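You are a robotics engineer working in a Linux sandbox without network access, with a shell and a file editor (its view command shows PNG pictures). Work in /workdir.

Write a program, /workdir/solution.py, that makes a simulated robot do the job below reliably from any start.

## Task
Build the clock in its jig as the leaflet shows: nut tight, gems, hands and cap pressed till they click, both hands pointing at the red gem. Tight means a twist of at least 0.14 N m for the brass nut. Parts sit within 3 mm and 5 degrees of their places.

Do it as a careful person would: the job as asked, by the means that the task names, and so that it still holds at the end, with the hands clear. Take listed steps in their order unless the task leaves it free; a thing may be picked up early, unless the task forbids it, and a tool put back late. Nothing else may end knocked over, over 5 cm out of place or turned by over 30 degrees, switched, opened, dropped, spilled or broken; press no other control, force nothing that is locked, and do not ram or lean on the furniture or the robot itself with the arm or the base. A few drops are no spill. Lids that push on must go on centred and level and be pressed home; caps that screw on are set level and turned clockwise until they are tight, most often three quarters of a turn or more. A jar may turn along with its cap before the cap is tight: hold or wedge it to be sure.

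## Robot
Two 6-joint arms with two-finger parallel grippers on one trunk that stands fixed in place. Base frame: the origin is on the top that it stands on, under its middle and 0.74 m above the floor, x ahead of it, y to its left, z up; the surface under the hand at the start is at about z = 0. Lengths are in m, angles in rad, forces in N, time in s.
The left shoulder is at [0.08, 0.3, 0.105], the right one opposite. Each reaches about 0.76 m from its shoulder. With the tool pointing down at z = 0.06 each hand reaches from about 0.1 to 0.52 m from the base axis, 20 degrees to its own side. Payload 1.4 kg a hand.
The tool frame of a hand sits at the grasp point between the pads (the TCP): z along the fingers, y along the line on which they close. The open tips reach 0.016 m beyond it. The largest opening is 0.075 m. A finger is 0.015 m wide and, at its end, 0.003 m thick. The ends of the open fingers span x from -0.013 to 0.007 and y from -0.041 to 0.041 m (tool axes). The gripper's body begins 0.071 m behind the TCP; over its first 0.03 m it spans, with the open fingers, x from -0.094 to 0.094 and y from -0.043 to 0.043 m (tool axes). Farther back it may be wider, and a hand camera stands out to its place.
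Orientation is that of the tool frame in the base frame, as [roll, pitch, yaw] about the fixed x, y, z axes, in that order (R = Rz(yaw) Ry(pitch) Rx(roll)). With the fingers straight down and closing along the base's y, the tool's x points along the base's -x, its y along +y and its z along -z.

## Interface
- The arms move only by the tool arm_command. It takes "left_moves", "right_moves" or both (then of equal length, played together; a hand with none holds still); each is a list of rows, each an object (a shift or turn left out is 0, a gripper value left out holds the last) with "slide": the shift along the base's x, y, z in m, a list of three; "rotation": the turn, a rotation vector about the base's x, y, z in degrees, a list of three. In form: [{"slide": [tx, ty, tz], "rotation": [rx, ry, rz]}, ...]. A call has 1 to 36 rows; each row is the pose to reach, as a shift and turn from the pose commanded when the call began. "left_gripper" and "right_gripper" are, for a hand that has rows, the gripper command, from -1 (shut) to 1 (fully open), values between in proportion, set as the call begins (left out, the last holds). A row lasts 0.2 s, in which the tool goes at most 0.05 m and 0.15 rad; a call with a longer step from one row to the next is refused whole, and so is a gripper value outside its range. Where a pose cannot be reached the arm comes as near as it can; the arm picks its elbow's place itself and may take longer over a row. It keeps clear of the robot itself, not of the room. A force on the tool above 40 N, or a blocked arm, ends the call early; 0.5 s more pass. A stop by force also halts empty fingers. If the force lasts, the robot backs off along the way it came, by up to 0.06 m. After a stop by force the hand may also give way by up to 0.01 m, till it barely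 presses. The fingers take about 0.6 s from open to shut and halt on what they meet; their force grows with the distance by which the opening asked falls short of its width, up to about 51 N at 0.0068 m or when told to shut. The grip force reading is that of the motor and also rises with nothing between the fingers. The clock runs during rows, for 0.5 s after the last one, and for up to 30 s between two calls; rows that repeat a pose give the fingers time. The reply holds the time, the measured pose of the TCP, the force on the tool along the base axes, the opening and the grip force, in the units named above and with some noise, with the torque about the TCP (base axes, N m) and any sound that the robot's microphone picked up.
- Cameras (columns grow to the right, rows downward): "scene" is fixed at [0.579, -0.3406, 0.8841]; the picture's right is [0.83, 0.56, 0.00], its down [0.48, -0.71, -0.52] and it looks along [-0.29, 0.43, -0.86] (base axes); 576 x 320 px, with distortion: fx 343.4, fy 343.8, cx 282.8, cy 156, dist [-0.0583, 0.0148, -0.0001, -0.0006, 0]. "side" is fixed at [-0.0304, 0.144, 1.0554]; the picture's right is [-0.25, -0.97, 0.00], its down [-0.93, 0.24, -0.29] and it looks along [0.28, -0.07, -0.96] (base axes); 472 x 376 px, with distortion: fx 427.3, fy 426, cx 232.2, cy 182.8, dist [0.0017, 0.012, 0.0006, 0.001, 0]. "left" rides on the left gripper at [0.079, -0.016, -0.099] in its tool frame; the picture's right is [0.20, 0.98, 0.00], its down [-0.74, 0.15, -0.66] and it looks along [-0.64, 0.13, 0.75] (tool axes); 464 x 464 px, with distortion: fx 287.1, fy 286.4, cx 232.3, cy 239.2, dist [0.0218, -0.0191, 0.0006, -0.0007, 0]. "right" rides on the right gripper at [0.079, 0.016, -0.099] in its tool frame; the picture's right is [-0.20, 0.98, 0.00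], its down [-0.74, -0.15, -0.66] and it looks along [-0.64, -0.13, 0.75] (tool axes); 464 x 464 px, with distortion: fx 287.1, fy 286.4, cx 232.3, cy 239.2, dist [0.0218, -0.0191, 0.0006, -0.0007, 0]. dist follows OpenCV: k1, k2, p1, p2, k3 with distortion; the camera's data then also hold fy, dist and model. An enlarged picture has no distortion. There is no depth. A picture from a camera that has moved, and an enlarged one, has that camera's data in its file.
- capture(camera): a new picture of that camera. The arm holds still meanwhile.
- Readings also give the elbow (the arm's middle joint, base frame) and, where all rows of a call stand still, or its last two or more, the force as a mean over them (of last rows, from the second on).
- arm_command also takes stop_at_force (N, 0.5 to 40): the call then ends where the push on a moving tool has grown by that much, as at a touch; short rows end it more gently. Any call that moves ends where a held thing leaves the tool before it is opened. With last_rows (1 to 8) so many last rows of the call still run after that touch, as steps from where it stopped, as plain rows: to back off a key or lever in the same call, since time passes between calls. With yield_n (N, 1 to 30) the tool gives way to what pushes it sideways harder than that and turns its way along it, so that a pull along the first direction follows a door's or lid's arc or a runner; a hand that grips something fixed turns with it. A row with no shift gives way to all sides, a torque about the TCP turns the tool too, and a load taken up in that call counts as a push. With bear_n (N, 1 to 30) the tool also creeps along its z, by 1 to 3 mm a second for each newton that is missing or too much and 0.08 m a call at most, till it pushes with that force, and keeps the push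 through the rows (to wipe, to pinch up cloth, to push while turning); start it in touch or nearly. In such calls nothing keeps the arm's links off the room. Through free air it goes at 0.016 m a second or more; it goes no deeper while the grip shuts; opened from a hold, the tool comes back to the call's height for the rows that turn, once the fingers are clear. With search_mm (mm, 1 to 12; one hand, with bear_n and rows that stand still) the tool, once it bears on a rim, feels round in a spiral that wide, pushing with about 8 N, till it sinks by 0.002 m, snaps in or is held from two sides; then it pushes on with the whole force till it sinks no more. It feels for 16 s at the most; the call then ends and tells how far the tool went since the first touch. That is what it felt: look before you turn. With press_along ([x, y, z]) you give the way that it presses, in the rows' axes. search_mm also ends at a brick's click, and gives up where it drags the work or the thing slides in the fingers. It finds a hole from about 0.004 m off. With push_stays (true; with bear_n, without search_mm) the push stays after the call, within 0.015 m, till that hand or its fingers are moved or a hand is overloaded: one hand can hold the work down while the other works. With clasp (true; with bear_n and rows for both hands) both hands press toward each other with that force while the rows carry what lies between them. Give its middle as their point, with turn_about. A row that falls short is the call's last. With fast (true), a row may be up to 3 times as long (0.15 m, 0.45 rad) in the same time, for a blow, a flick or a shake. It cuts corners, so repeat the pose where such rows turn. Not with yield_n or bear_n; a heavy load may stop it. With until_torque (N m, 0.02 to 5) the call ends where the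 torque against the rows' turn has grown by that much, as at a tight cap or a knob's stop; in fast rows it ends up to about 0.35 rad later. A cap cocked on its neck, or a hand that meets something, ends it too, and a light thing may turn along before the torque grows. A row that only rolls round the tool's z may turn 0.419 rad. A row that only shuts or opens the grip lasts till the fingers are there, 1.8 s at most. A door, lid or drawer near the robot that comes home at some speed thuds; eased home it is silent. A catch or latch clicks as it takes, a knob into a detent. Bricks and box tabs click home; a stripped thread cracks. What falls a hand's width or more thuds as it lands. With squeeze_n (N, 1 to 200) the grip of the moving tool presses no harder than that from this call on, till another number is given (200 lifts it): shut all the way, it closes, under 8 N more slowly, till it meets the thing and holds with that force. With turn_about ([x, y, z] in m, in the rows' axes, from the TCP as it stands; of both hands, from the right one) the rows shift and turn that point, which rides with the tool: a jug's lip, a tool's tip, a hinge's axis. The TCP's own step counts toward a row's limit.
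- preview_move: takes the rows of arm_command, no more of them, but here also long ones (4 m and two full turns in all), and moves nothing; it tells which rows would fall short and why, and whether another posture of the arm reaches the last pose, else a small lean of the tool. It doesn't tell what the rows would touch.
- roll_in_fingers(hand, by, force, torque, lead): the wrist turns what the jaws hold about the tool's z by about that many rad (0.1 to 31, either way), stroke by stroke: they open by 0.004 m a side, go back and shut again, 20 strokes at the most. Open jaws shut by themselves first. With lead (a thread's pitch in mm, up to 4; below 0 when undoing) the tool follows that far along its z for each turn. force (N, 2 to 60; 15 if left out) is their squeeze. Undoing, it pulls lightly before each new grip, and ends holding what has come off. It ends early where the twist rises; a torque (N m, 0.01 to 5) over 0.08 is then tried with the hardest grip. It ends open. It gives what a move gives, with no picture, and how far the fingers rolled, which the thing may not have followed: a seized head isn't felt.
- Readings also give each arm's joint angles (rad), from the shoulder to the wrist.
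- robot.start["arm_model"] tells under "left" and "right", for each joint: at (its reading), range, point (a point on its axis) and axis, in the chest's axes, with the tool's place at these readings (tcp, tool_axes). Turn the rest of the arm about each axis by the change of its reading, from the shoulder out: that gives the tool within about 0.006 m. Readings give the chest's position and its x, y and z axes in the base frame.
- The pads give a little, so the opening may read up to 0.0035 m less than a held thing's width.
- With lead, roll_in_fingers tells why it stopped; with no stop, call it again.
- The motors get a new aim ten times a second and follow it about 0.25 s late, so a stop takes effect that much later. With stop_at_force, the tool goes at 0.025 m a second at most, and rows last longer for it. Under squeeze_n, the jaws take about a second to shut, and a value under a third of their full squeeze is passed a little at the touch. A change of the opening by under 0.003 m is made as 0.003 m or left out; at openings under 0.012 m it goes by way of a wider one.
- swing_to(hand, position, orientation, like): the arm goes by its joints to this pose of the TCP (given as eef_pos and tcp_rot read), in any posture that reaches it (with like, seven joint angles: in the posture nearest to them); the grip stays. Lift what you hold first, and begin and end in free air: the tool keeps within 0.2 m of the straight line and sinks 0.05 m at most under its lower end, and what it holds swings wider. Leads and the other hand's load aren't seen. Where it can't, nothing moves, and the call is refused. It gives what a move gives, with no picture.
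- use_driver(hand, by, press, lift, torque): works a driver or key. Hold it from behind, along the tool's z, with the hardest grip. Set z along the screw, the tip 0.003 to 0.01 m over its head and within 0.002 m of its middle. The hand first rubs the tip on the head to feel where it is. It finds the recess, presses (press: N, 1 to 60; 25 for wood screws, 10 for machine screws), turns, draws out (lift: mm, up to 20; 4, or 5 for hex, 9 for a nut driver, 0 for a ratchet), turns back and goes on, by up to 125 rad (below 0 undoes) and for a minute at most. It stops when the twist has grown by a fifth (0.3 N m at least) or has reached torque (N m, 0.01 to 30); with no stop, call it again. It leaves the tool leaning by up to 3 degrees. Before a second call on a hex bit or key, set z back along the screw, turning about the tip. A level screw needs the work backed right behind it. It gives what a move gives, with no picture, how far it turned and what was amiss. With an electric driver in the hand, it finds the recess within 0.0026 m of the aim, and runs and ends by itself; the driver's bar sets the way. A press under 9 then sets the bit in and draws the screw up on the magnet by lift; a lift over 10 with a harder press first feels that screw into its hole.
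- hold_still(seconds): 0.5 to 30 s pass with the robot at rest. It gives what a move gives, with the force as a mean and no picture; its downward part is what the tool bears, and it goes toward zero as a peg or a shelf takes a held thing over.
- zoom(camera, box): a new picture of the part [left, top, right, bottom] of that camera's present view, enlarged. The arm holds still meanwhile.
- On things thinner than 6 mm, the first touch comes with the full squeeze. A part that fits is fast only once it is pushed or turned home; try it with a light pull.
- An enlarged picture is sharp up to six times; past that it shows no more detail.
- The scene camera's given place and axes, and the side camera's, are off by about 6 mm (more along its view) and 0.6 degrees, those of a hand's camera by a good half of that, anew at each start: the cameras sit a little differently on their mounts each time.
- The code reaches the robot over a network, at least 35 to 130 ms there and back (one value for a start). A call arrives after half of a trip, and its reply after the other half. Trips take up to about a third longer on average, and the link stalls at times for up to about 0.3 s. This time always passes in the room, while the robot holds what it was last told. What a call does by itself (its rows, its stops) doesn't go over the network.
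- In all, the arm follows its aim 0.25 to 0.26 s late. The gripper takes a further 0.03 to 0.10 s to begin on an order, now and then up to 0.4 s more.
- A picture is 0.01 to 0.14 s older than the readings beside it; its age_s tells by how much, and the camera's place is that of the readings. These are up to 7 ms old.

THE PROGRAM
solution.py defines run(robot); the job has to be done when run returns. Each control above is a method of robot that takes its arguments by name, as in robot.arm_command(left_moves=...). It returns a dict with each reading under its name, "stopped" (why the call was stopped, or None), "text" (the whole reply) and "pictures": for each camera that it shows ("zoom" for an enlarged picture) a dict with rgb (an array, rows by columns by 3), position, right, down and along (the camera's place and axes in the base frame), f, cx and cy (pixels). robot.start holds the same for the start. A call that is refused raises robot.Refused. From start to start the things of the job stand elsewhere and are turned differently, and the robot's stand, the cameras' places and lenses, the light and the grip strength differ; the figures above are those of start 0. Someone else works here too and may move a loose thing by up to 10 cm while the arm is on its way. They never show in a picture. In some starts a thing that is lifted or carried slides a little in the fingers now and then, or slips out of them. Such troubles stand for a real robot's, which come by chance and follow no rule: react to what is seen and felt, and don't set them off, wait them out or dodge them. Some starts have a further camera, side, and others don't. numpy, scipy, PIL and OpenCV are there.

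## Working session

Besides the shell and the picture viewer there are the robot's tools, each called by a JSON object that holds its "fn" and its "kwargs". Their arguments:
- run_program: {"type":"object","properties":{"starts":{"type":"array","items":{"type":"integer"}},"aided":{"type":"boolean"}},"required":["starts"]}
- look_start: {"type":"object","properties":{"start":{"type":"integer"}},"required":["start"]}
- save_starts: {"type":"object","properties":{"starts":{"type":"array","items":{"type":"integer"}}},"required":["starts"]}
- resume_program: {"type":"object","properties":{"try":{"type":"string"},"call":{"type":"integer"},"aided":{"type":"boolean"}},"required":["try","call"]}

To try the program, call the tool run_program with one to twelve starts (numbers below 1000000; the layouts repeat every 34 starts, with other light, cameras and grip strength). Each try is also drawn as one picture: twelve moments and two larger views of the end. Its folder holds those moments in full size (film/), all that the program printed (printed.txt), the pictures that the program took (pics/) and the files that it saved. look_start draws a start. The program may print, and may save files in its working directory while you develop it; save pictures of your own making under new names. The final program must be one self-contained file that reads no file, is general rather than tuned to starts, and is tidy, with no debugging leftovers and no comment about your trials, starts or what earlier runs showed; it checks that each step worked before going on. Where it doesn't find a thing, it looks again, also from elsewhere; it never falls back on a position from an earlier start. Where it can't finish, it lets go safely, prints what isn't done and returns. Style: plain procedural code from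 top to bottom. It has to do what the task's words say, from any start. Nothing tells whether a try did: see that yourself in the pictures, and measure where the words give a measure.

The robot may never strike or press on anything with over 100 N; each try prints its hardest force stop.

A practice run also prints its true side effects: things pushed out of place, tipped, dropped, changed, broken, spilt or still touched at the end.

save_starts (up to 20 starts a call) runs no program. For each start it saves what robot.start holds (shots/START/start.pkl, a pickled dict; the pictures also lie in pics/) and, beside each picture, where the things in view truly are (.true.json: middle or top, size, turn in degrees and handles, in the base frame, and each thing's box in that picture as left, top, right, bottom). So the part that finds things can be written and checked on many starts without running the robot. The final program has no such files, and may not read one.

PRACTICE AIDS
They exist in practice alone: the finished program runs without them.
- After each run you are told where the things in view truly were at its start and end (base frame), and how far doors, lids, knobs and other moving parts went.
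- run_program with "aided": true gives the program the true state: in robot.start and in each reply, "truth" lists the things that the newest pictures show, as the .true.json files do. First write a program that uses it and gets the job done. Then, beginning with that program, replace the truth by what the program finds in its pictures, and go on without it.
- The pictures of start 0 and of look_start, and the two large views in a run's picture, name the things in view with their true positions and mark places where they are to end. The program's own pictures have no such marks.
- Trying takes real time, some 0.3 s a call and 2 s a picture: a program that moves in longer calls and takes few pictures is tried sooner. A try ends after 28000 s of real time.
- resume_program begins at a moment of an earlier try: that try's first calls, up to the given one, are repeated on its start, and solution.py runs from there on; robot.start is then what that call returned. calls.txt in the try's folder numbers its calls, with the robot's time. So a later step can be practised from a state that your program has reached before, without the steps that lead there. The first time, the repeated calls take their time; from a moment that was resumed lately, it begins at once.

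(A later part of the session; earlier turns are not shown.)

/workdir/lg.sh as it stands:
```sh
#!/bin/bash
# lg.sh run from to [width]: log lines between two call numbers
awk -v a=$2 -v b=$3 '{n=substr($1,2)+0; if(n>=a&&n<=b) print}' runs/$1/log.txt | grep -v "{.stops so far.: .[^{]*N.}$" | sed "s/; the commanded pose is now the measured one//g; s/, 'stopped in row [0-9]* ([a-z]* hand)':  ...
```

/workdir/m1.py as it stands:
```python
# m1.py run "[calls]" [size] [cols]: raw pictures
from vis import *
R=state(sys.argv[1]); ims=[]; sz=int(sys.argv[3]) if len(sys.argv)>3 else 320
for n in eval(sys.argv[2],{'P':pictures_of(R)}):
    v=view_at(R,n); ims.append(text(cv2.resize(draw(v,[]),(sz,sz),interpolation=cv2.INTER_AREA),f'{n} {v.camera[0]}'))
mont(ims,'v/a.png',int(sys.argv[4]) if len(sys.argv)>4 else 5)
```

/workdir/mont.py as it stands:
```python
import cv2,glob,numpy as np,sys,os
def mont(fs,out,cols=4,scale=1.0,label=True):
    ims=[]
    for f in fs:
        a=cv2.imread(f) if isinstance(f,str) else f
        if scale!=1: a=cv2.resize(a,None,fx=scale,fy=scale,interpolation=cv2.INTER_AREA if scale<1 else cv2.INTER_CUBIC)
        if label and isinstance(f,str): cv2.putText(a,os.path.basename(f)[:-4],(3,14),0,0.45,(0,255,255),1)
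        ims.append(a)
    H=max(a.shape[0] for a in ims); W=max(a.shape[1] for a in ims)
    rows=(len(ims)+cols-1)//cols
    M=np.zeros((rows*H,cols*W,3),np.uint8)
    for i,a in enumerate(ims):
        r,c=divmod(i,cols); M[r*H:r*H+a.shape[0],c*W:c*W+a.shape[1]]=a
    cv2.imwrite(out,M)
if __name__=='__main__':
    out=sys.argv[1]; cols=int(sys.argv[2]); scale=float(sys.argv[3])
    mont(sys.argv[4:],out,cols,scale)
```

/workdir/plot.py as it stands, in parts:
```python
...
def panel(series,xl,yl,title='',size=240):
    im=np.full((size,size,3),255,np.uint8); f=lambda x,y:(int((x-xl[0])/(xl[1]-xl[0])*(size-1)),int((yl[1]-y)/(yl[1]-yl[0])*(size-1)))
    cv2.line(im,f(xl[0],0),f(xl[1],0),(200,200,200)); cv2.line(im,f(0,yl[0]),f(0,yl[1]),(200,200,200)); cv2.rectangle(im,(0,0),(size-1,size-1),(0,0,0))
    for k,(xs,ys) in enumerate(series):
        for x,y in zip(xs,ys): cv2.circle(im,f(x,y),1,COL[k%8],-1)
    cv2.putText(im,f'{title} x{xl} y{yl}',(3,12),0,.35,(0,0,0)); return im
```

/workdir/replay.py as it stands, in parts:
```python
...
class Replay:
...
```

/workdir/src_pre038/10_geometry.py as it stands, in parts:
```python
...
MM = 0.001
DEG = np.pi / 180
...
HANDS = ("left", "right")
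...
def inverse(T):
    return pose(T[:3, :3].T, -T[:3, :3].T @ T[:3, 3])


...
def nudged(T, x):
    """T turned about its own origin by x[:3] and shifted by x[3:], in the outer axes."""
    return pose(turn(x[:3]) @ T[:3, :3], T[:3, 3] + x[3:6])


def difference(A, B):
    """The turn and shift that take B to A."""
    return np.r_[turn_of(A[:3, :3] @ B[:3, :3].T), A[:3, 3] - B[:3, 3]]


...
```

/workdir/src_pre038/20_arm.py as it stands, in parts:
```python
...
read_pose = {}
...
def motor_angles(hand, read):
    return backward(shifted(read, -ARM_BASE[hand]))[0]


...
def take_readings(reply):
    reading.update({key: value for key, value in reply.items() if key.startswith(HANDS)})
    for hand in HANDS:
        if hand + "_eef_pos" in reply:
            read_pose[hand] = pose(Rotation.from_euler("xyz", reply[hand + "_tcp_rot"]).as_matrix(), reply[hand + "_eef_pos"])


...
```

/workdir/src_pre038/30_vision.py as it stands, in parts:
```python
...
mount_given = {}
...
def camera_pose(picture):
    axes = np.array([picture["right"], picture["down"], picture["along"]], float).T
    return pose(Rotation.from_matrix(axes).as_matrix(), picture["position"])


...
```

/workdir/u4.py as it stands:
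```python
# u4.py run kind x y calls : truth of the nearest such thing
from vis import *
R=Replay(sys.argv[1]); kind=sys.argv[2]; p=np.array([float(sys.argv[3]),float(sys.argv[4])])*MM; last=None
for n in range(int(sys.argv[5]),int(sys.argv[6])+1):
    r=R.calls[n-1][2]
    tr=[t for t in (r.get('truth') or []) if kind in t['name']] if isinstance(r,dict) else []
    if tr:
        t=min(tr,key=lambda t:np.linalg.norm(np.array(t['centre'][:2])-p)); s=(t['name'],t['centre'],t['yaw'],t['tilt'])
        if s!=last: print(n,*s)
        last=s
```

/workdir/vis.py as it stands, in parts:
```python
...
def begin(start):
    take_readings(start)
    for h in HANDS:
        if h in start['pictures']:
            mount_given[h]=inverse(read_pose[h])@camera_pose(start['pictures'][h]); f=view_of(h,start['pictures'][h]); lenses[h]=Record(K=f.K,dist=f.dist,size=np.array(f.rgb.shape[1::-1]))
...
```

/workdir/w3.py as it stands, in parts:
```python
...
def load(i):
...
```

```bash
cd /workdir && grep -n "minute hand" runs/040_start40/log.txt | cut -c1-60 | head -5; ./lg.sh 040_start40 700 770 210 | grep -v "^\[.*  >.*stop" | head -60
```

```text
471:[683 1728s] search ['minute hand'] [200.0, 285.3, 0.0] 1
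472:[685 1731s] search ['minute hand'] [240.0, 245.3, 14.4] 
473:[687 1735s] search ['minute hand'] [160.0, 205.3, 0.0] 1
474:[687 1735s] search ['minute hand'] [120.0, 285.3, 0.0] 0
475:[687 1735s] search ['minute hand'] [120.0, 245.3, 0.0] 0
[701 1761s] search ['minute hand'] [400.0,245.3,14.4] 1 []
[703 1766s] search ['minute hand'] [360.0,125.3,12.0] 1 [('minute hand','(471.8 63.7 18.0 y-89.9 t0.0)')]
[703 1766s] plan minute hand (471.8 63.7 18.0 y-89.9 t0.0) left (471.9 64.1 36.9 y85.1 t175.0) lean 5.0 direct True rough False 0.97 gap 29.0
[706 1771s] inspect left minute hand (472.6 61.7 16.4 y-91.1 t0.2) q 0.95 s 0.69 moved [0.8,-2.0,-1.6] sunk 1.61
[709 1773s] arrived True r[0.1,0.1,0.0] s[0.2,0.3,-0.6]
[710 1775s] gap minute hand 7 12.5
[711 1776s] gap minute hand 200 11.8
[713 1779s] in hand minute hand q 0.3 s 0.44 r[0.3,1.6,2.3] s[2.8,0.0,2.3] [4.1,0.0,17.8]
[715 1785s] host dial q 0.5 r[0.3,0.1,0.1] s[1.0,0.7,-0.7]
[716 1785s] in hand minute hand q 0.39 s 0.42 r[0.3,2.8,2.2] s[3.1,0.0,2.1] [4.3,0.0,17.6]
[716 1785s] off [-5.1,-2.0,18.5] 4.46
[717 1787s] settled [0.0,-0.1,20.0]
[718 1788s] host dial q 0.51 r[-0.1,-0.2,-0.0] s[0.1,0.2,0.6]
[719 1788s] in hand minute hand q 0.37 s 0.48 r[1.0,15.3,2.4] s[1.1,-0.1,0.7] [4.0,0.0,19.1]
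[719 1788s] off [-0.4,-0.6,17.9] 16.05
[720 1790s] settled [-0.7,1.4,21.0]
[721 1791s] host dial q 0.47 r[-0.1,-0.1,-0.2] s[0.7,-0.2,0.3]
[722 1792s] in hand minute hand q 0.31 s 0.47 r[0.9,-3.5,-2.4] s[0.1,-0.1,-0.6] [4.0,0.2,18.9]
[722 1792s] off [-1.6,1.6,20.8] 1.06
[723 1793s] settled [-0.1,0.2,16.6]
[724 1800s] touched at [0.6,-0.3,7.2] [-1.6,-0.7,-1.3]
[725 1810s]   > arm_command {'bear_n': 28,} {'heard': 'snap'}
[725 1810s] pressed to [0.1,-0.4,-8.1] [-8.5,0.0,27.5]
[726 1817s] relaxed to [2.0,-0.1,-3.3] [-2.6,-0.8,11.6]
[730 1828s] host dial q 0.44 r[0.1,0.0,-0.1] s[0.4,-0.2,0.6]
[731 1829s] lies minute hand (0.0 -0.1 0.0 y22.5 t0.9) 0.59 0.37
[731 1829s] CHECKPOINT minute hand
[731 1829s] plan cap (365.5 -19.2 0.0 y-3.9 t0.2) left (365.3 -19.2 18.2 y26.6 t179.8) lean 0.0 direct True rough False 0.13 gap 28.0
[735 1837s] inspect left cap (364.5 -19.6 -1.9 y-15.6 t0.4) q 0.69 s 0.89 moved [-1.0,-0.5,-1.9] sunk 1.89
[736 1838s] things 25
[738 1840s] arrived True r[-0.6,-0.0,0.1] s[0.4,-1.1,-0.0]
[739 1842s] gap cap 7 12.5
[740 1843s] gap cap 200 11.8
[742 1845s] in hand cap q 0.71 s 0.62 r[-0.0,-0.8,-0.2] s[0.9,0.1,-1.7] [1.1,0.1,12.5]
[745 1857s] host dial q 0.48 r[-0.1,0.2,0.4] s[-2.1,0.3,-1.7]
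[746 1858s] in hand cap q 0.65 s 0.75 r[-0.6,0.7,0.2] s[0.8,-0.0,-0.9] [1.4,0.1,12.1]
[746 1858s] off [-0.5,-1.7,19.3] 1.19
[747 1859s] settled [0.4,0.4,8.1]
[748 1866s] touched at [0.4,0.8,2.2] [-1.8,-0.6,4.0]
[749 1870s] rubbed to [0.4,0.6,1.8] [-0.6,-0.6,5.5]
[750 1880s]   > arm_command {'bear_n': 28,} {'heard': 'snap'}
[750 1880s] pressed to [1.8,1.7,-2.3] [3.1,0.1,27.8]
[751 1885s] relaxed to [-0.1,0.7,0.6] [0.3,0.3,5.8]
[754 1891s] host dial q 0.48 r[-0.1,0.1,-0.1] s[-0.1,-0.2,0.9]
[755 1892s] lies cap (1.0 1.5 3.0 y7.5 t2.6) 0.6 0.58
[755 1892s] placed True
[755 1892s] CHECKPOINT cap
```

```bash
cd /workdir && python3 m1.py 040_start40 "[706,713,716,719,722,731]" 420 3 && python3 u4.py 040_start40 minute 472 62 705 732 | cut -c1-200 | tail -20
```

```text
705 minute hand [0.482, 0.042, 0.022] 180.0 0
710 minute hand [0.492, 0.043, 0.022] -163.0 0
711 minute hand [0.492, 0.043, 0.023] -163.0 0
712 minute hand [0.492, 0.043, 0.045] -163.0 0
713 minute hand [0.491, 0.044, 0.045] -163.0 0
714 minute hand [0.359, 0.335, 0.084] -73.0 2
717 minute hand [0.364, 0.338, 0.086] -70.0 2
718 minute hand [0.363, 0.338, 0.086] -70.0 2
719 minute hand [0.364, 0.338, 0.086] -70.0 2
720 minute hand [0.359, 0.341, 0.096] -69.0 18
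723 minute hand [0.36, 0.34, 0.092] -69.0 18
724 minute hand [0.361, 0.34, 0.082] -69.0 18
725 minute hand [0.363, 0.34, 0.066] -67.0 0
726 minute hand [0.363, 0.34, 0.066] -67.0 1
727 minute hand [0.363, 0.34, 0.066] -67.0 0
```

View /workdir/v/a.png

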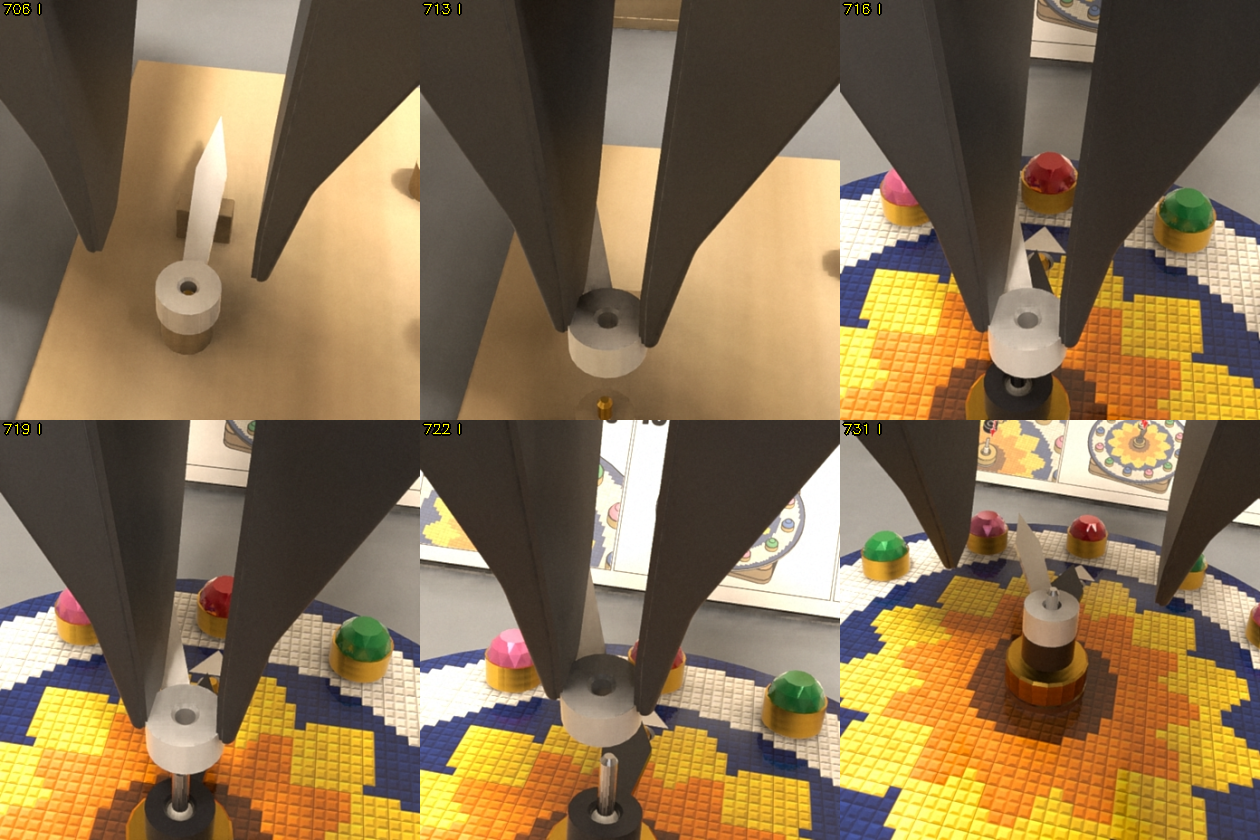

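```bash
cd /workdir && for d in runs/03[45]_* runs/039_* runs/040_*; do for k in hour minute; do q=$(grep "in hand $k hand" $d/log.txt | awk '{printf "%s ", $8}'); l=$(grep "lies $k hand" $d/log.txt | awk '{printf "%s(%s) ", $9, $11}'); [ -n "$q" ] && echo "$(basename $d) $k: $q | $l"; done; done | cut -c1-150; cat z12.py
```

```text
034_start14 hour: 0.82 0.88 0.8 0.73 0.74 0.76  | y0.4(0.59) 
034_start14 minute: 0.69 0.85 0.89 0.79  | y0.6(0.82) 
034_start18 hour: 0.83 0.81  | y0.2(0.59) 
034_start18 minute: 0.76 0.79 0.85 0.78 0.76  | y0.5(0.76) 
034_start21 hour: 0.83 0.73  | y0.3(0.66) 
034_start21 minute: 0.35 0.92 0.92 0.56  | y0.5(0.76) 
034_start22 hour: 0.93 0.91 0.69  | y0.5(0.46) y-0.4(0.48) 
034_start22 minute: 0.38 0.91 0.94 0.57 0.64  | y-0.1(0.82) 
034_start23 hour: 0.83 0.83  | y0.4(0.61) 
034_start23 minute: 0.18 0.89 0.93 0.57 0.78 0.58  | y0.5(0.83) 
034_start24 hour: 0.77 0.85 0.85 0.78 0.79  | y0.4(0.63) 
034_start24 minute: 0.74 0.83 0.84 0.79  | y0.3(0.81) 
034_start25 hour: 0.82 0.77  | y0.0(0.63) 
034_start25 minute: 0.51 0.84 0.91 0.79  | y0.2(0.76) 
034_start26 hour: 0.85 0.74  | y0.4(0.64) 
034_start26 minute: 0.27 0.93 0.9 0.64  | y-0.1(0.77) 
034_start5 hour: 0.83 0.81  | y0.2(0.61) 
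034_start5 minute: 0.46 0.75 0.66 0.84  | y1.0(0.84) y0.6(0.83) 
035_start102 hour: 0.82 0.88 0.81 0.82 0.85  | y0.2(0.63) 
035_start102 minute: 0.71 0.71 0.85 0.82  | y0.1(0.74) 
035_start37 hour: 0.93 0.8 0.73 0.56  | y-3.6(0.54) y-1.1(0.55) y-0.3(0.5) 
035_start37 minute: 0.21 0.9 0.95 0.75  | y0.2(0.81) 
035_start38 hour: 0.85 0.7 0.74  | y0.6(0.58) 
035_start38 minute: 0.39 0.93 0.93 0.53 0.66  | y-0.4(0.79) 
035_start41 hour: 0.8 0.71  | y0.6(0.6) 
035_start41 minute: 0.53 0.94 0.92 0.56  | y-0.2(0.84) 
035_start44 hour: 0.83 0.81  | y-0.5(0.57) 
035_start44 minute: 0.51 0.62 0.62 0.58 0.54 0.53  | y-0.8(0.8) 
035_start45 hour: 0.74 0.88 0.86 0.82  | y0.1(0.57) 
035_start45 minute: 0.59 0.93 0.95 0.73  | y0.4(0.72) 
035_start47 hour: 0.65 0.89 0.76 0.75 0.75  | y0.3(0.54) 
035_start47 minute: 0.73 0.87 0.85 0.6  | y0.2(0.81) 
035_start50 hour: 0.83 0.75 0.72  | y0.9(0.47) 
035_start50 minute: 0.68 0.85 0.92 0.62  | y0.6(0.78) 
035_start52 hour: 0.78 0.83  | y0.5(0.56) 
035_start52 minute: 0.74 0.79 0.8 0.71 0.7  | y0.3(0.76) 
040_start35 hour: 0.69 0.86 0.88 0.89 0.88 0.88 0.88 0.88 0.85 0.9 0.89 0.9 0.88 0.9 0.88 0.9 0.88 0.89 0.89 0.89 0.87 0.9 0.87 0.89 0.89 0.89 0.88 0.
040_start36 hour: 0.88 0.8 0.84 0.79  | y-0.1(0.57) 
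040_start36 minute: 0.43 0.93 0.94 0.93 0.94 0.94 0.87 0.87 0.93 0.93 0.89 0.91 0.92 0.93 0.94 0.93 0.94 0.93 0.94 0.93 0.88 0.91 0.95 0.94 0.93 0.93 
040_start39 hour: 0.81 0.78  | y0.3(0.62) 
040_start39 minute: 0.56 0.73 0.68 0.73  | y-0.3(0.84) 
040_start40 hour: 0.82 0.78  | y0.5(0.6) 
040_start40 minute: 0.3 0.39 0.37 0.31  | y22.5(0.59) 
040_start42 hour: 0.8 0.74  | y0.2(0.58) 
040_start42 minute: 0.15 0.66  | y0.2(0.78) 
040_start46 hour: 0.68 0.87 0.87 0.88 0.88 0.86 0.88 0.87 0.87 0.87 0.87 0.88 0.88 0.85 0.87 0.86 0.88 0.87 0.84 0.86 0.86 0.88 0.9 0.89 0.88 0.84 0.8
040_start51 hour: 0.61 0.62 0.83 0.8  | y0.4(0.63) 
040_start51 minute: 0.21 0.73 0.77  | y-0.2(0.76) 
040_start54 hour: 0.78 0.84 0.88 0.9 0.89 0.87 0.88 0.9 0.9 0.91 0.91 0.87 0.85 0.85 0.87 0.9 0.88 0.87 0.88 0.88 0.9 0.87 0.91 0.88 0.87 0.88 0.88 0.
040_start55 hour: 0.52 0.54 0.8 0.76  | y-0.3(0.57) 
040_start55 minute: 0.49 0.92 0.92 0.91 0.92 0.92 0.93 0.89 0.92 0.92 0.9 0.91 0.92 0.92 0.92 0.92 0.92 0.92 0.92 0.87 0.93 0.91 0.91 0.92 0.92 0.91 0
040_start56 hour: 0.92 0.89 0.71  | y-1.3(0.52) y-1.0(0.5) 
040_start56 minute: 0.55 0.92 0.93 0.94 0.94 0.93 0.93 0.94 0.93 0.94 0.93 0.93 0.93 0.93 0.94 0.93 0.94 0.94 0.93 0.94 0.94 0.92 0.93 0.94 0.92 0.91 
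# tool displacement during the first gentle closing of each pick
from vis import *
import re
rows=[]
for d in sorted(glob.glob('runs/035_*')+glob.glob('runs/040_*')):
    R=Replay(d[5:]); L=open(d+'/log.txt').read()
    for m in re.finditer(r'\[(\d+) \d+s\] gap (.*?) 7 (\S+)',L):
        n=int(m[1]); c=R.calls[n-1]; h='left' if 'left_moves' in c[1] else 'right'
        prev=[k for k in R.calls[max(n-6,0):n-1] if isinstance(k[2],dict) and h+'_eef_pos' in k[2] and k[0]=='arm_command']
        if not prev: continue
        a=np.array(prev[-1][2][h+'_eef_pos']); b=np.array(c[2][h+'_eef_pos'])
        pa=np.array(prev[-2][2][h+'_eef_pos']) if len(prev)>1 else a
        ask=np.array(prev[-1][1].get(h+'_moves',[{'slide':[0,0,0]}])[-1]['slide'])
        rows.append((d[5:],n,m[2],h,float(m[3])-GRIPS[m[2]][0],(b-a)/MM,np.linalg.norm((a-ARM_BASE[h])[:2]),ask/MM,(a-pa)/MM))
pickle.dump(rows,open('/tmp/z12.pkl','wb'))
D=np.array([r[5] for r in rows]); print(len(rows),'dz pct',np.percentile(D[:,2],[1,5,50,95,99]).round(1),'xy',np.percentile(np.hypot(*D[:,:2].T),[50,95,99]).round(1))
bad=[r for r in rows if r[4]<-2.4 or r[4]>2]; print('bad',len(bad))
for r in rows:
    if abs(r[5][2])>1.8 or r[4]<-2.4: print(r[0][4:],r[1],r[2],r[3][0],'gaperr %.1f'%r[4],'moved',r[5].round(1),'reach %.2f'%r[6],'last ask z %.1f did %.1f'%(r[7][2],r[8][2]))
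```

```bash
cd /workdir && cat z13.py; cat vis.py | head -60; cat plot.py | head -30
```

```text
# z13.py run a b: asked vs done per call in joint space (mrad), incl. creep seen at pictures
from vis import *
R=state(sys.argv[1],int(sys.argv[2])); a,b=int(sys.argv[2]),int(sys.argv[3])
for c in R.calls[:a-1]:
    if isinstance(c[2],dict): take_readings(c[2])
for n in range(a,b+1):
    c=R.calls[n-1]
    if not isinstance(c[2],dict): continue
    if c[0]=='arm_command':
        h='left' if 'left_moves' in c[1] else 'right'; P=read_pose[h].copy(); row=c[1][h+'_moves'][-1]
        A=nudged(P,np.r_[np.array(row['rotation'])*DEG,row['slide']]); take_readings(c[2]); Q=read_pose[h]
        q=lambda T: motor_angles(h,T)*1e3
        print(n,h[0],len(c[1][h+'_moves']),'ask',((A-P)[:3,3]/MM).round(1),'err',((Q-A)[:3,3]/MM).round(1),'| q ask',(q(A)-q(P))[:4].round(0),'err',(q(Q)-q(A))[:4].round(0),'t',c[2]['clock'])
    elif 'camera' in c[1]:
        h=c[1]['camera']; P=read_pose[h].copy(); read_pose[h]=camera_pose(list(c[2]['pictures'].values())[0])@inverse(mount_given[h])
        print(n,'      pic creep',((read_pose[h]-P)[:3,3]/MM).round(1),((motor_angles(h,read_pose[h])-motor_angles(h,P))*1e3)[:4].round(0))
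# offline helpers: from vis import *
import glob,pickle,sys,time
exec(''.join(open(f).read() for f in sorted(glob.glob('/workdir/src/*.py'))))
from mont import mont
np.set_printoptions(precision=2,suppress=True,linewidth=170)
def begin(start):
    take_readings(start)
    for h in HANDS:
        if h in start['pictures']:
            mount_given[h]=inverse(read_pose[h])@camera_pose(start['pictures'][h]); f=view_of(h,start['pictures'][h]); lenses[h]=Record(K=f.K,dist=f.dist,size=np.array(f.rgb.shape[1::-1]))
def draw(view,items,scale=1,crop=None,flip=True):
    im=cv2.resize(view.raw[:,:,::-1].astype(np.uint8),None,fx=scale,fy=scale,interpolation=cv2.INTER_CUBIC); allp=[]
    for shape,T in items:
        P,N,C=outline_of(view,shape,T,600); P=P[in_sight(view,P)]
        uv=(project(view,P)+.5)*scale-.5; allp.append(uv)
        for u in uv: cv2.circle(im,tuple(np.round(u*16).astype(int)),8,(0,255,0),-1,cv2.LINE_AA,4)
    if crop and allp and len(np.concatenate(allp)):
        a=np.concatenate(allp); c=(a.min(0)+a.max(0))/2; r=int(np.ptp(a,axis=0).max()/2*1.25+8)
        im=cv2.resize(cv2.getRectSubPix(im,(2*r,2*r),tuple(map(float,c))),(crop,crop),interpolation=cv2.INTER_AREA)
    return im[::-1,::-1].copy() if flip else im
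def text(im,s):
    cv2.putText(im,str(s),(3,13),0,.45,(0,0,0),3); cv2.putText(im,str(s),(3,13),0,.45,(0,255,255),1); return im
NAME={}
def log(*a): pass
def dm(d): return 'r%s s%s'%(np.round(d[:3]/DEG,1).tolist(),np.round(d[3:]/MM,1).tolist())
def where(T): return '(%.1f %.1f %.1f y%.1f t%.1f)'%(*T[:3,3]/MM,yaw_of(T)/DEG,tilt_of(T)/DEG)
from replay import Replay
def state(run,n=None):
    """loads the last checkpoint at or before call n; returns the Replay"""
    R=Replay(run); begin(R.start); fs=sorted((int(f.split('_')[-1][:-4]),f) for f in glob.glob(R.dir+'/state_*.pkl'))
    fs=[f for k,f in fs if n is None or k<=n]
    if fs:
        for k,v in pickle.load(open(fs[-1],'rb')).items():
            g=globals().get(k,{})
            if isinstance(g,list): g[:]=v
            else: g.update(v)
    return R
def view_at(R,n):
    for c in R.calls[max(n-12,0):n]:
        if isinstance(c[2],dict): take_readings(c[2])
    r=R.reply(n)
    return view_of(R.calls[n-1][1]['camera'],list(r['pictures'].values())[0])
def pictures_of(R): return [i+1 for i in sorted(R.pic)]
import json
def truth_list(s): return list({(t['name'],tuple(t['centre'])):t for f in glob.glob(f'/workdir/shots/{int(s)%34}/pics/*.true.json') for t in json.load(open(f))['things']}.values())
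def truth(s): return {t['name']:t for t in truth_list(s)}
import cv2,numpy as np
COL=[(200,0,0),(0,0,220),(0,150,0),(0,140,255),(160,0,160),(120,120,0),(0,0,0),(130,130,130)]
def panel(series,xl,yl,title='',size=240):
    im=np.full((size,size,3),255,np.uint8); f=lambda x,y:(int((x-xl[0])/(xl[1]-xl[0])*(size-1)),int((yl[1]-y)/(yl[1]-yl[0])*(size-1)))
    cv2.line(im,f(xl[0],0),f(xl[1],0),(200,200,200)); cv2.line(im,f(0,yl[0]),f(0,yl[1]),(200,200,200)); cv2.rectangle(im,(0,0),(size-1,size-1),(0,0,0))
    for k,(xs,ys) in enumerate(series):
        for x,y in zip(xs,ys): cv2.circle(im,f(x,y),1,COL[k%8],-1)
    cv2.putText(im,f'{title} x{xl} y{yl}',(3,12),0,.35,(0,0,0)); return im
```

```bash
cd /workdir && cat > b1.py <<'E'
# joint-space move data: asked vs done
from vis import *
D=[]
for d in sorted(glob.glob('runs/035_*')+glob.glob('runs/040_*')):
    R=Replay(d[5:]); begin(R.start); seq={h:[] for h in HANDS}
    for n,c in enumerate(R.calls,1):
        if not isinstance(c[2],dict): continue
        if c[0]=='arm_command':
            h='left' if 'left_moves' in c[1] else 'right'; P=read_pose[h].copy(); take_readings(c[2]); Q=read_pose[h]
            rows=[nudged(P,np.r_[np.array(r['rotation'])*DEG,r['slide']]) for r in c[1][h+'_moves']]
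            q=lambda T: motor_angles(h,T)*1e3
            plain=not (set(c[1])&{'bear_n','until_torque','stop_at_force'}) and not c[2]['stopped']
            seq[h].append(dict(run=d[5:],n=n,h=h,plain=plain,q0=q(P),way=np.array([q(T) for T in rows]),q1=q(Q),j=np.array(c[2][h+'_joint angles'])*1e3,z=Q[2,3],P=P,Q=Q,A=rows[-1],F=c[2][h+'_contact_force'],grip=h+'_gripper' in c[1]))
    D+=list(seq.values())
pickle.dump(D,open('/tmp/b1.pkl','wb')); print(sum(map(len,D)))
E
time python3 b1.py
cat > b2.py <<'E'
from plot import *
import pickle
D=pickle.load(open('/tmp/b1.pkl','rb')); S=[[[],[]] for _ in range(6)]
for seq in D:
    for a,b in zip(seq,seq[1:]):
        if not(a['plain'] and b['plain']) or b['grip'] or b['z']<0.04: continue
        wa=np.r_[[a['q0']],a['way']]; ask=b['way'][-1]-b['q0']; e=b['q1']-b['way'][-1]
        for i in range(6):
            x=wa[:,i]; far=np.nonzero(abs(x-x[-1])>35)[0]
            if not len(far): continue
            s=np.sign(x[-1]-x[far[-1]])
            if (s*(x[far[-1]:]-x[-1])).max()>2: continue
            S[i][0].append(s*ask[i]); S[i][1].append(s*e[i])
ims=[panel([S[i]],(-100,100),(-40,40),'q%d n%d'%(i+1,len(S[i][0])),420) for i in range(6)]
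cv2.imwrite('v/a.png',np.vstack([np.hstack(ims[:3]),np.hstack(ims[3:])]))
E
python3 b2.py
```

```text
21421
real	0m29.653s
user	0m27.976s
sys	0m0.707s
```

View /workdir/v/a.png

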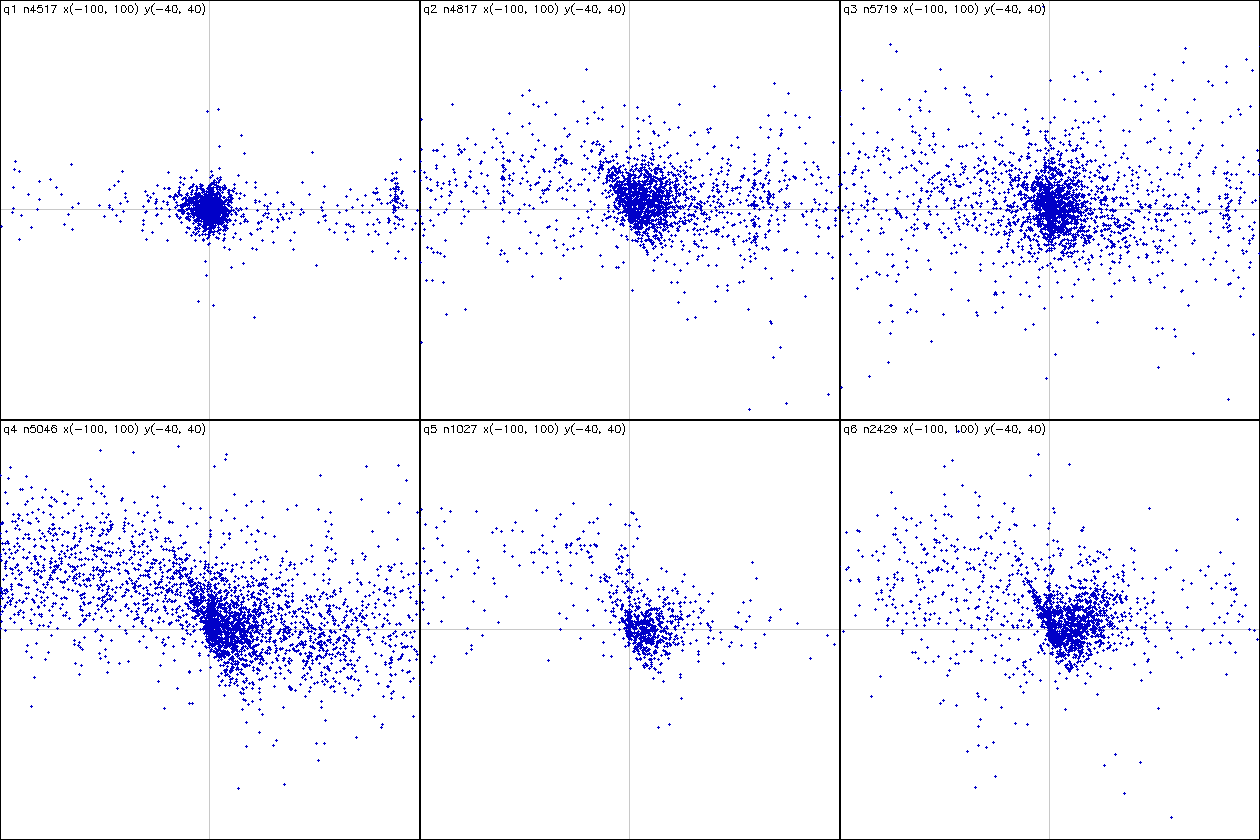

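```bash
cd /workdir && cat > b3.py <<'E'
import pickle,numpy as np
np.set_printoptions(precision=2,suppress=True,linewidth=170)
D=pickle.load(open('/tmp/b1.pkl','rb')); rows=[]
for seq in D:
    for a,b in zip(seq,seq[1:]):
        if not(a['plain'] and b['plain']) or b['grip'] or b['z']<0.05 or abs(b['way'][-1]-b['q0'])[5]>100: continue
        ask=(b['A']-b['P'])[:3,3]*1e3; e=(b['Q']-b['A'])[:3,3]*1e3; prev=(a['Q']-a['P'])[:3,3]*1e3
        base=np.array([.06,.3 if b['h']=='left' else -.3]); u=b['P'][:2,3]-base; r=np.linalg.norm(u); u/=r
        if np.linalg.norm(prev)>30: continue
        rows.append((ask[2],np.hypot(*ask[:2]),prev[2],e[:2]@u,np.cross(u,e[:2]),e[2],r,a['grip'],(b['way'][-1]-b['q0'])[3],(a['q1']-a['q0'])[3]))
R=np.array(rows,float)
for lo,hi in ((-30,-15),(-15,-7),(-7,-2.5),(-2.5,2.5)):
  for name,m in (('prev down>3',R[:,2]<-3),('prev small',abs(R[:,2])<3),('prev up',R[:,2]>3)):
    k=R[m&(R[:,0]>lo)&(R[:,0]<hi)&(R[:,1]<5)]
    if len(k)>10: print((lo,hi),name,len(k),'radial mean %.2f sd %.2f'%(k[:,3].mean(),k[:,3].std()),'tang sd %.2f'%k[:,4].std(),'z mean %.2f sd %.2f'%(k[:,5].mean(),k[:,5].std()),'|xy| pct',np.percentile(np.hypot(k[:,3],k[:,4]),[50,90,99]),'q4/mm %.1f'%np.median(k[:,8]/k[:,0]))
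k=R[(R[:,0]<-2.5)&(R[:,0]>-15)&(R[:,1]<5)]
for lo,hi in ((.1,.25),(.25,.33),(.33,.4),(.4,.46),(.46,.6)):
    j=k[(k[:,6]>lo)&(k[:,6]<hi)]; print('reach',lo,hi,len(j),'radial %.2f %.2f'%(j[:,3].mean(),j[:,3].std()),'z %.2f %.2f'%(j[:,5].mean(),j[:,5].std()))
E
python3 b3.py 2>&1 | grep -v Deprec; for d in runs/03[45]_* runs/040_*; do grep -h "ring at" $d/log.txt | sed "s/^/$(basename $d) /"; done | awk '{gsub(/[\[\],]/,""); r=sqrt($6*$6+$7*$7); if (r>2.0) print}' | head -30
```

```text
  rows.append((ask[2],np.hypot(*ask[:2]),prev[2],e[:2]@u,np.cross(u,e[:2]),e[2],r,a['grip'],(b['way'][-1]-b['q0'])[3],(a['q1']-a['q0'])[3]))
(-30, -15) prev down>3 22 radial mean 0.04 sd 0.95 tang sd 0.62 z mean 0.46 sd 0.90 |xy| pct [0.89 1.43 2.42] q4/mm 4.0
(-30, -15) prev small 90 radial mean -0.55 sd 1.78 tang sd 0.83 z mean 1.44 sd 1.45 |xy| pct [1.16 2.99 6.1 ] q4/mm 4.0
(-30, -15) prev up 29 radial mean -2.29 sd 0.96 tang sd 0.84 z mean 2.61 sd 1.26 |xy| pct [2.47 3.36 4.5 ] q4/mm 3.5
(-15, -7) prev down>3 116 radial mean -0.30 sd 1.12 tang sd 0.71 z mean 0.05 sd 1.36 |xy| pct [0.87 1.93 3.69] q4/mm 4.4
(-15, -7) prev small 114 radial mean -0.43 sd 1.14 tang sd 0.87 z mean 0.94 sd 1.39 |xy| pct [1.03 2.32 4.08] q4/mm 4.4
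(-15, -7) prev up 14 radial mean -1.53 sd 1.02 tang sd 1.10 z mean 0.79 sd 0.94 |xy| pct [2.06 3.23 3.71] q4/mm 3.2
(-7, -2.5) prev down>3 134 radial mean -0.21 sd 1.09 tang sd 0.88 z mean -0.24 sd 1.21 |xy| pct [0.99 2.22 3.64] q4/mm 4.2
(-7, -2.5) prev small 200 radial mean -0.92 sd 1.50 tang sd 0.87 z mean 0.61 sd 1.44 |xy| pct [1.61 3.12 3.96] q4/mm 3.8
(-7, -2.5) prev up 101 radial mean -1.03 sd 1.37 tang sd 0.73 z mean 1.14 sd 1.47 |xy| pct [1.48 2.88 4.17] q4/mm 2.4
(-2.5, 2.5) prev down>3 527 radial mean -0.09 sd 0.88 tang sd 0.67 z mean -0.45 sd 0.93 |xy| pct [0.75 1.59 3.11] q4/mm 4.5
(-2.5, 2.5) prev small 626 radial mean 0.15 sd 1.08 tang sd 0.73 z mean -0.01 sd 0.90 |xy| pct [0.88 2.02 3.98] q4/mm 2.0
(-2.5, 2.5) prev up 67 radial mean 0.09 sd 1.12 tang sd 0.61 z mean 0.48 sd 0.95 |xy| pct [0.72 1.99 3.78] q4/mm 2.6
reach 0.1 0.25 56 radial -0.92 1.57 z 0.87 1.22
reach 0.25 0.33 389 radial -0.57 1.15 z 0.62 1.36
reach 0.33 0.4 146 radial -0.72 1.39 z 0.36 1.36
reach 0.4 0.46 42 radial -0.36 1.71 z 0.28 1.55
reach 0.46 0.6 46 radial -0.60 1.65 z -0.51 2.10
034_start11 105 485s ring at -0.8 2.1 21.3 19.73
034_start11 116 507s ring at -2.2 1.6 25.2 13.01
034_start14 101 440s ring at 1.6 2.2 24.7 1.45
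034_start18 149 541s ring at -2.7 0.9 14.6 0.45
034_start21 144 554s ring at 2.0 1.3 15.2 0.2
034_start21 169 599s ring at -0.9 2.9 22.2 1.68
035_start43 198 585s ring at 8.7 1.2 23.8 18.18
035_start50 93 370s ring at -2.7 0.4 21.6 5.89
035_start52 196 546s ring at -0.6 2.3 15.3 0.33
040_start35 195 479s ring at -1.2 1.8 14.8 0.48
040_start36 112 368s ring at -1.6 -2.3 22.8 1.44
040_start36 204 501s ring at 2.1 -0.3 16.5 0.57
040_start42 101 277s ring at -1.6 -1.3 21.7 1.28
040_start53 189 449s ring at -4.1 -2.1 22.5 34.39
040_start53 285 566s ring at -1.4 5.7 29.4 16.63
040_start54 254 518s ring at 2.8 1.4 16.2 0.67
```

```bash
cd /workdir && cat > b4.py <<'E'
from vis import *
for d in sorted(glob.glob('runs/040_*'))[::2]+['runs/040_start53']:
    R=Replay(d[5:]); begin(R.start); out={h:[] for h in HANDS}; last=None
    for n,c in enumerate(R.calls,1):
        if not isinstance(c[2],dict): continue
        if c[0]=='arm_command':
            take_readings(c[2]); last=('left' if 'left_moves' in c[1] else 'right', np.linalg.norm(c[1].get('left_moves',c[1].get('right_moves'))[-1]['slide']))
        elif 'camera' in c[1]:
            h=c[1]['camera']; P=read_pose[h].copy(); Q=camera_pose(list(c[2]['pictures'].values())[0])@inverse(mount_given[h])
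            if last and last[0]==h and last[1]<0.01: out[h].append(np.r_[P[:3,:3].T@(Q-P)[:3,3]/MM,(Q-P)[:3,3]/MM])
            last=None
    for h in HANDS:
        if len(out[h])>3: o=np.array(out[h]); print(d[9:],h,len(o),'med',np.median(o,0),'sd',o.std(0))
print([k for k in c[2]] if 'camera' in c[1] else [ [k for k in c[2]] for c in R.calls if 'camera' in c[1]][0])
print({k:v for k,v in R.start['pictures']['left'].items() if k!='rgb'})
E
python3 b4.py
```

```text
start35 left 48 med [-0.63 -0.14  0.04  0.41 -0.44  0.03] sd [0.4  0.24 0.2  0.27 0.48 0.22]
start35 right 94 med [ 0.23 -0.98 -0.32 -0.83 -0.55  0.36] sd [0.4  0.56 0.16 0.44 0.5  0.17]
start39 left 39 med [ 0.21  0.14  0.03 -0.1   0.06 -0.03] sd [0.37 0.41 0.23 0.46 0.48 0.24]
start42 left 85 med [-0.24 -0.3   0.48  0.35 -0.12 -0.49] sd [0.53 0.42 0.26 0.48 0.47 0.26]
start48 left 11 med [-0.13  0.52  0.35  0.66  0.26 -0.27] sd [0.15 0.3  0.18 0.3  0.11 0.15]
start48 right 31 med [ 0.41  0.95 -0.37 -0.99  0.37  0.37] sd [0.22 0.24 0.24 0.27 0.14 0.2 ]
start53 left 29 med [ 1.09  0.83  0.05  1.02  1.06 -0.05] sd [0.51 0.28 0.18 0.65 0.31 0.35]
start53 right 27 med [ 1.04  0.78 -0.35 -1.18 -0.59  0.29] sd [0.2  0.35 0.17 0.23 0.34 0.14]
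start55 left 43 med [-0.03  0.37  0.03  0.1   0.23 -0.04] sd [0.3  0.41 0.21 0.51 0.34 0.27]
start55 right 90 med [-0.78 -0.08 -0.07  0.59 -0.49  0.09] sd [0.17 0.28 0.17 0.34 0.19 0.16]
start53 left 29 med [ 1.09  0.83  0.05  1.02  1.06 -0.05] sd [0.51 0.28 0.18 0.65 0.31 0.35]
start53 right 27 med [ 1.04  0.78 -0.35 -1.18 -0.59  0.29] sd [0.2  0.35 0.17 0.23 0.34 0.14]
['stopped', 'text', 'taken', 'truth', 'pictures']
{'position': array([0.32, 0.28, 0.21]), 'right': array([-0.21,  0.98, -0.01]), 'down': array([0.73, 0.16, 0.66]), 'along': array([ 0.65,  0.13, -0.75]), 'f': 287.1, 'cx': 232.3, 'cy': 239.2, 'fy': 286.4, 'dist': array([ 0.02, -0.02,  0.  , -0.  ,  0.  ]), 'model': 'radial', 'age_s': 0.036}
```

```bash
cd /workdir && cat > b5.py <<'E'
from vis import *
for d in ['runs/040_start35','runs/040_start48','runs/040_start53','runs/040_start55']:
    R=Replay(d[5:]); begin(R.start); out={h:[] for h in HANDS}; last=None
    for n,c in enumerate(R.calls,1):
        if not isinstance(c[2],dict): continue
        if c[0]=='arm_command':
            take_readings(c[2]); h='left' if 'left_moves' in c[1] else 'right'; last=(h, np.linalg.norm(c[1][h+'_moves'][-1]['slide']),len(c[1][h+'_moves']))
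        elif 'camera' in c[1]:
            h=c[1]['camera']; M=inverse(read_pose[h])@camera_pose(list(c[2]['pictures'].values())[0])
            if last and last[0]==h: out[h].append(np.r_[M[:3,3]/MM,difference(M,mount_given[h])[:3]/DEG,last[1]/MM,c[0]=='zoom'])
            last=None
    for h in HANDS:
        o=np.array(out[h]); print(d[9:],h,'start',mount_given[h][:3,3]/MM)
        for name,m in (('small',o[:,6]<6),('mid',(o[:,6]>6)&(o[:,6]<30)),('large',o[:,6]>30)):
            if m.sum()>2: print('    ',name,m.sum(),np.median(o[m,:6],0),o[m,:6].std(0))
E
python3 b5.py; python3 - <<'E'
import pickle
f=open('/workdir/runs/040_start53/rec.pkl','rb'); s=pickle.load(f); print(repr(s['left_eef_pos']),s['pictures']['left']['position'].tolist(),s['pictures']['left']['right'].tolist())
for i in range(2): c=pickle.load(f); print(c[2]['left_eef_pos'],c[2]['right_eef_pos'],c[2]['left_tcp_rot'],c[2]['right_tcp_rot'])
for i in range(3): c=pickle.load(f); print(c[0],c[2].get('left_eef_pos'),c[2].get('left_tcp_rot'))
E
```

```text
start35 left start [ 79.88 -17.1  -99.02]
     small 45 [ 79.21 -17.21 -99.04   0.04   0.02  -0.03] [0.41 0.26 0.2  0.05 0.03 0.04]
     mid 25 [ 78.97 -17.13 -98.93   0.05   0.    -0.03] [0.41 0.23 0.18 0.04 0.04 0.03]
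     large 34 [ 78.94 -17.15 -99.     0.05   0.01  -0.02] [0.44 0.35 0.22 0.06 0.04 0.03]
start35 right start [ 79.85  17.16 -99.43]
     small 71 [ 80.06  16.33 -99.75   0.03  -0.     0.02] [0.41 0.54 0.18 0.06 0.04 0.04]
     mid 154 [ 80.14  16.25 -99.76   0.05   0.     0.03] [0.3  0.3  0.2  0.04 0.04 0.04]
     large 47 [ 80.07  16.31 -99.69   0.03   0.01   0.03] [0.48 0.56 0.18 0.05 0.04 0.04]
start48 left start [ 78.43 -16.95 -99.07]
     small 10 [ 78.4  -16.49 -98.58  -0.05  -0.05  -0.01] [0.17 0.33 0.21 0.03 0.03 0.04]
     mid 11 [ 78.27 -16.58 -98.83  -0.03  -0.04  -0.04] [0.29 0.59 0.23 0.05 0.04 0.03]
     large 373 [ 78.37 -16.84 -98.88  -0.04  -0.08  -0.04] [0.45 0.55 0.21 0.04 0.05 0.04]
start48 right start [ 79.83  14.97 -99.64]
     small 31 [  80.24   16.01 -100.      0.03   -0.02    0.05] [0.24 0.26 0.25 0.04 0.03 0.04]
     mid 10 [ 80.25  16.46 -99.88   0.05  -0.02   0.06] [0.42 0.33 0.18 0.04 0.04 0.03]
     large 156 [ 79.94  15.68 -99.93   0.03   0.     0.05] [0.51 0.6  0.23 0.04 0.05 0.03]
start53 left start [ 77.83 -16.45 -98.89]
     small 29 [ 78.78 -15.59 -98.93   0.05   0.06  -0.03] [0.52 0.27 0.19 0.04 0.03 0.03]
     mid 8 [ 79.4  -15.68 -98.92   0.07   0.04  -0.04] [0.55 0.18 0.21 0.04 0.03 0.04]
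     large 229 [ 78.28 -16.16 -98.89   0.04   0.03  -0.03] [0.4  0.61 0.2  0.04 0.04 0.04]
start53 right start [ 78.93  14.97 -99.63]
     small 25 [ 80.07  15.71 -99.96   0.02  -0.05  -0.02] [0.2  0.4  0.17 0.04 0.04 0.03]
     mid 16 [ 80.11  15.9  -99.78  -0.    -0.05  -0.02] [0.29 0.56 0.17 0.03 0.04 0.03]
     large 177 [ 79.36  15.34 -99.84   0.01  -0.02  -0.02] [0.7  0.49 0.21 0.04 0.04 0.03]
start55 left start [ 78.62 -17.33 -99.05]
     small 37 [ 78.65 -17.01 -98.96  -0.01  -0.04   0.01] [0.28 0.37 0.2  0.04 0.04 0.03]
     mid 32 [ 78.55 -16.55 -99.01  -0.02  -0.04   0.01] [0.34 0.43 0.2  0.05 0.05 0.03]
     large 45 [ 78.46 -16.81 -99.03  -0.04  -0.02   0.02] [0.42 0.42 0.23 0.04 0.04 0.04]
start55 right start [ 80.1   15.57 -99.7 ]
     small 87 [ 79.38  15.46 -99.76   0.03  -0.    -0.07] [0.17 0.29 0.17 0.04 0.04 0.04]
     mid 131 [ 79.41  15.49 -99.74   0.04  -0.01  -0.06] [0.21 0.37 0.17 0.04 0.04 0.04]
     large 21 [ 79.55  15.66 -99.76   0.03   0.02  -0.08] [0.35 0.68 0.23 0.03 0.04 0.04]
[0.3996, 0.2965, 0.1159] [0.3212, 0.2804, 0.2144] [-0.2096, 0.9777, -0.0099]
[0.3719, 0.296, 0.1499] [0.3996, -0.2966, 0.1309] [-3.133, 0.01, -3.135] [3.133, 0.007, 3.133]
[0.3718, 0.2959, 0.15] [0.3706, -0.296, 0.1491] [-3.133, 0.011, -3.136] [3.133, 0.007, 3.135]
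arm_command [0.3717, 0.2959, 0.15] [-3.133, 0.01, -3.135]
capture None None
arm_command [0.3715, 0.296, 0.15] [-3.133, 0.01, -3.135]
```

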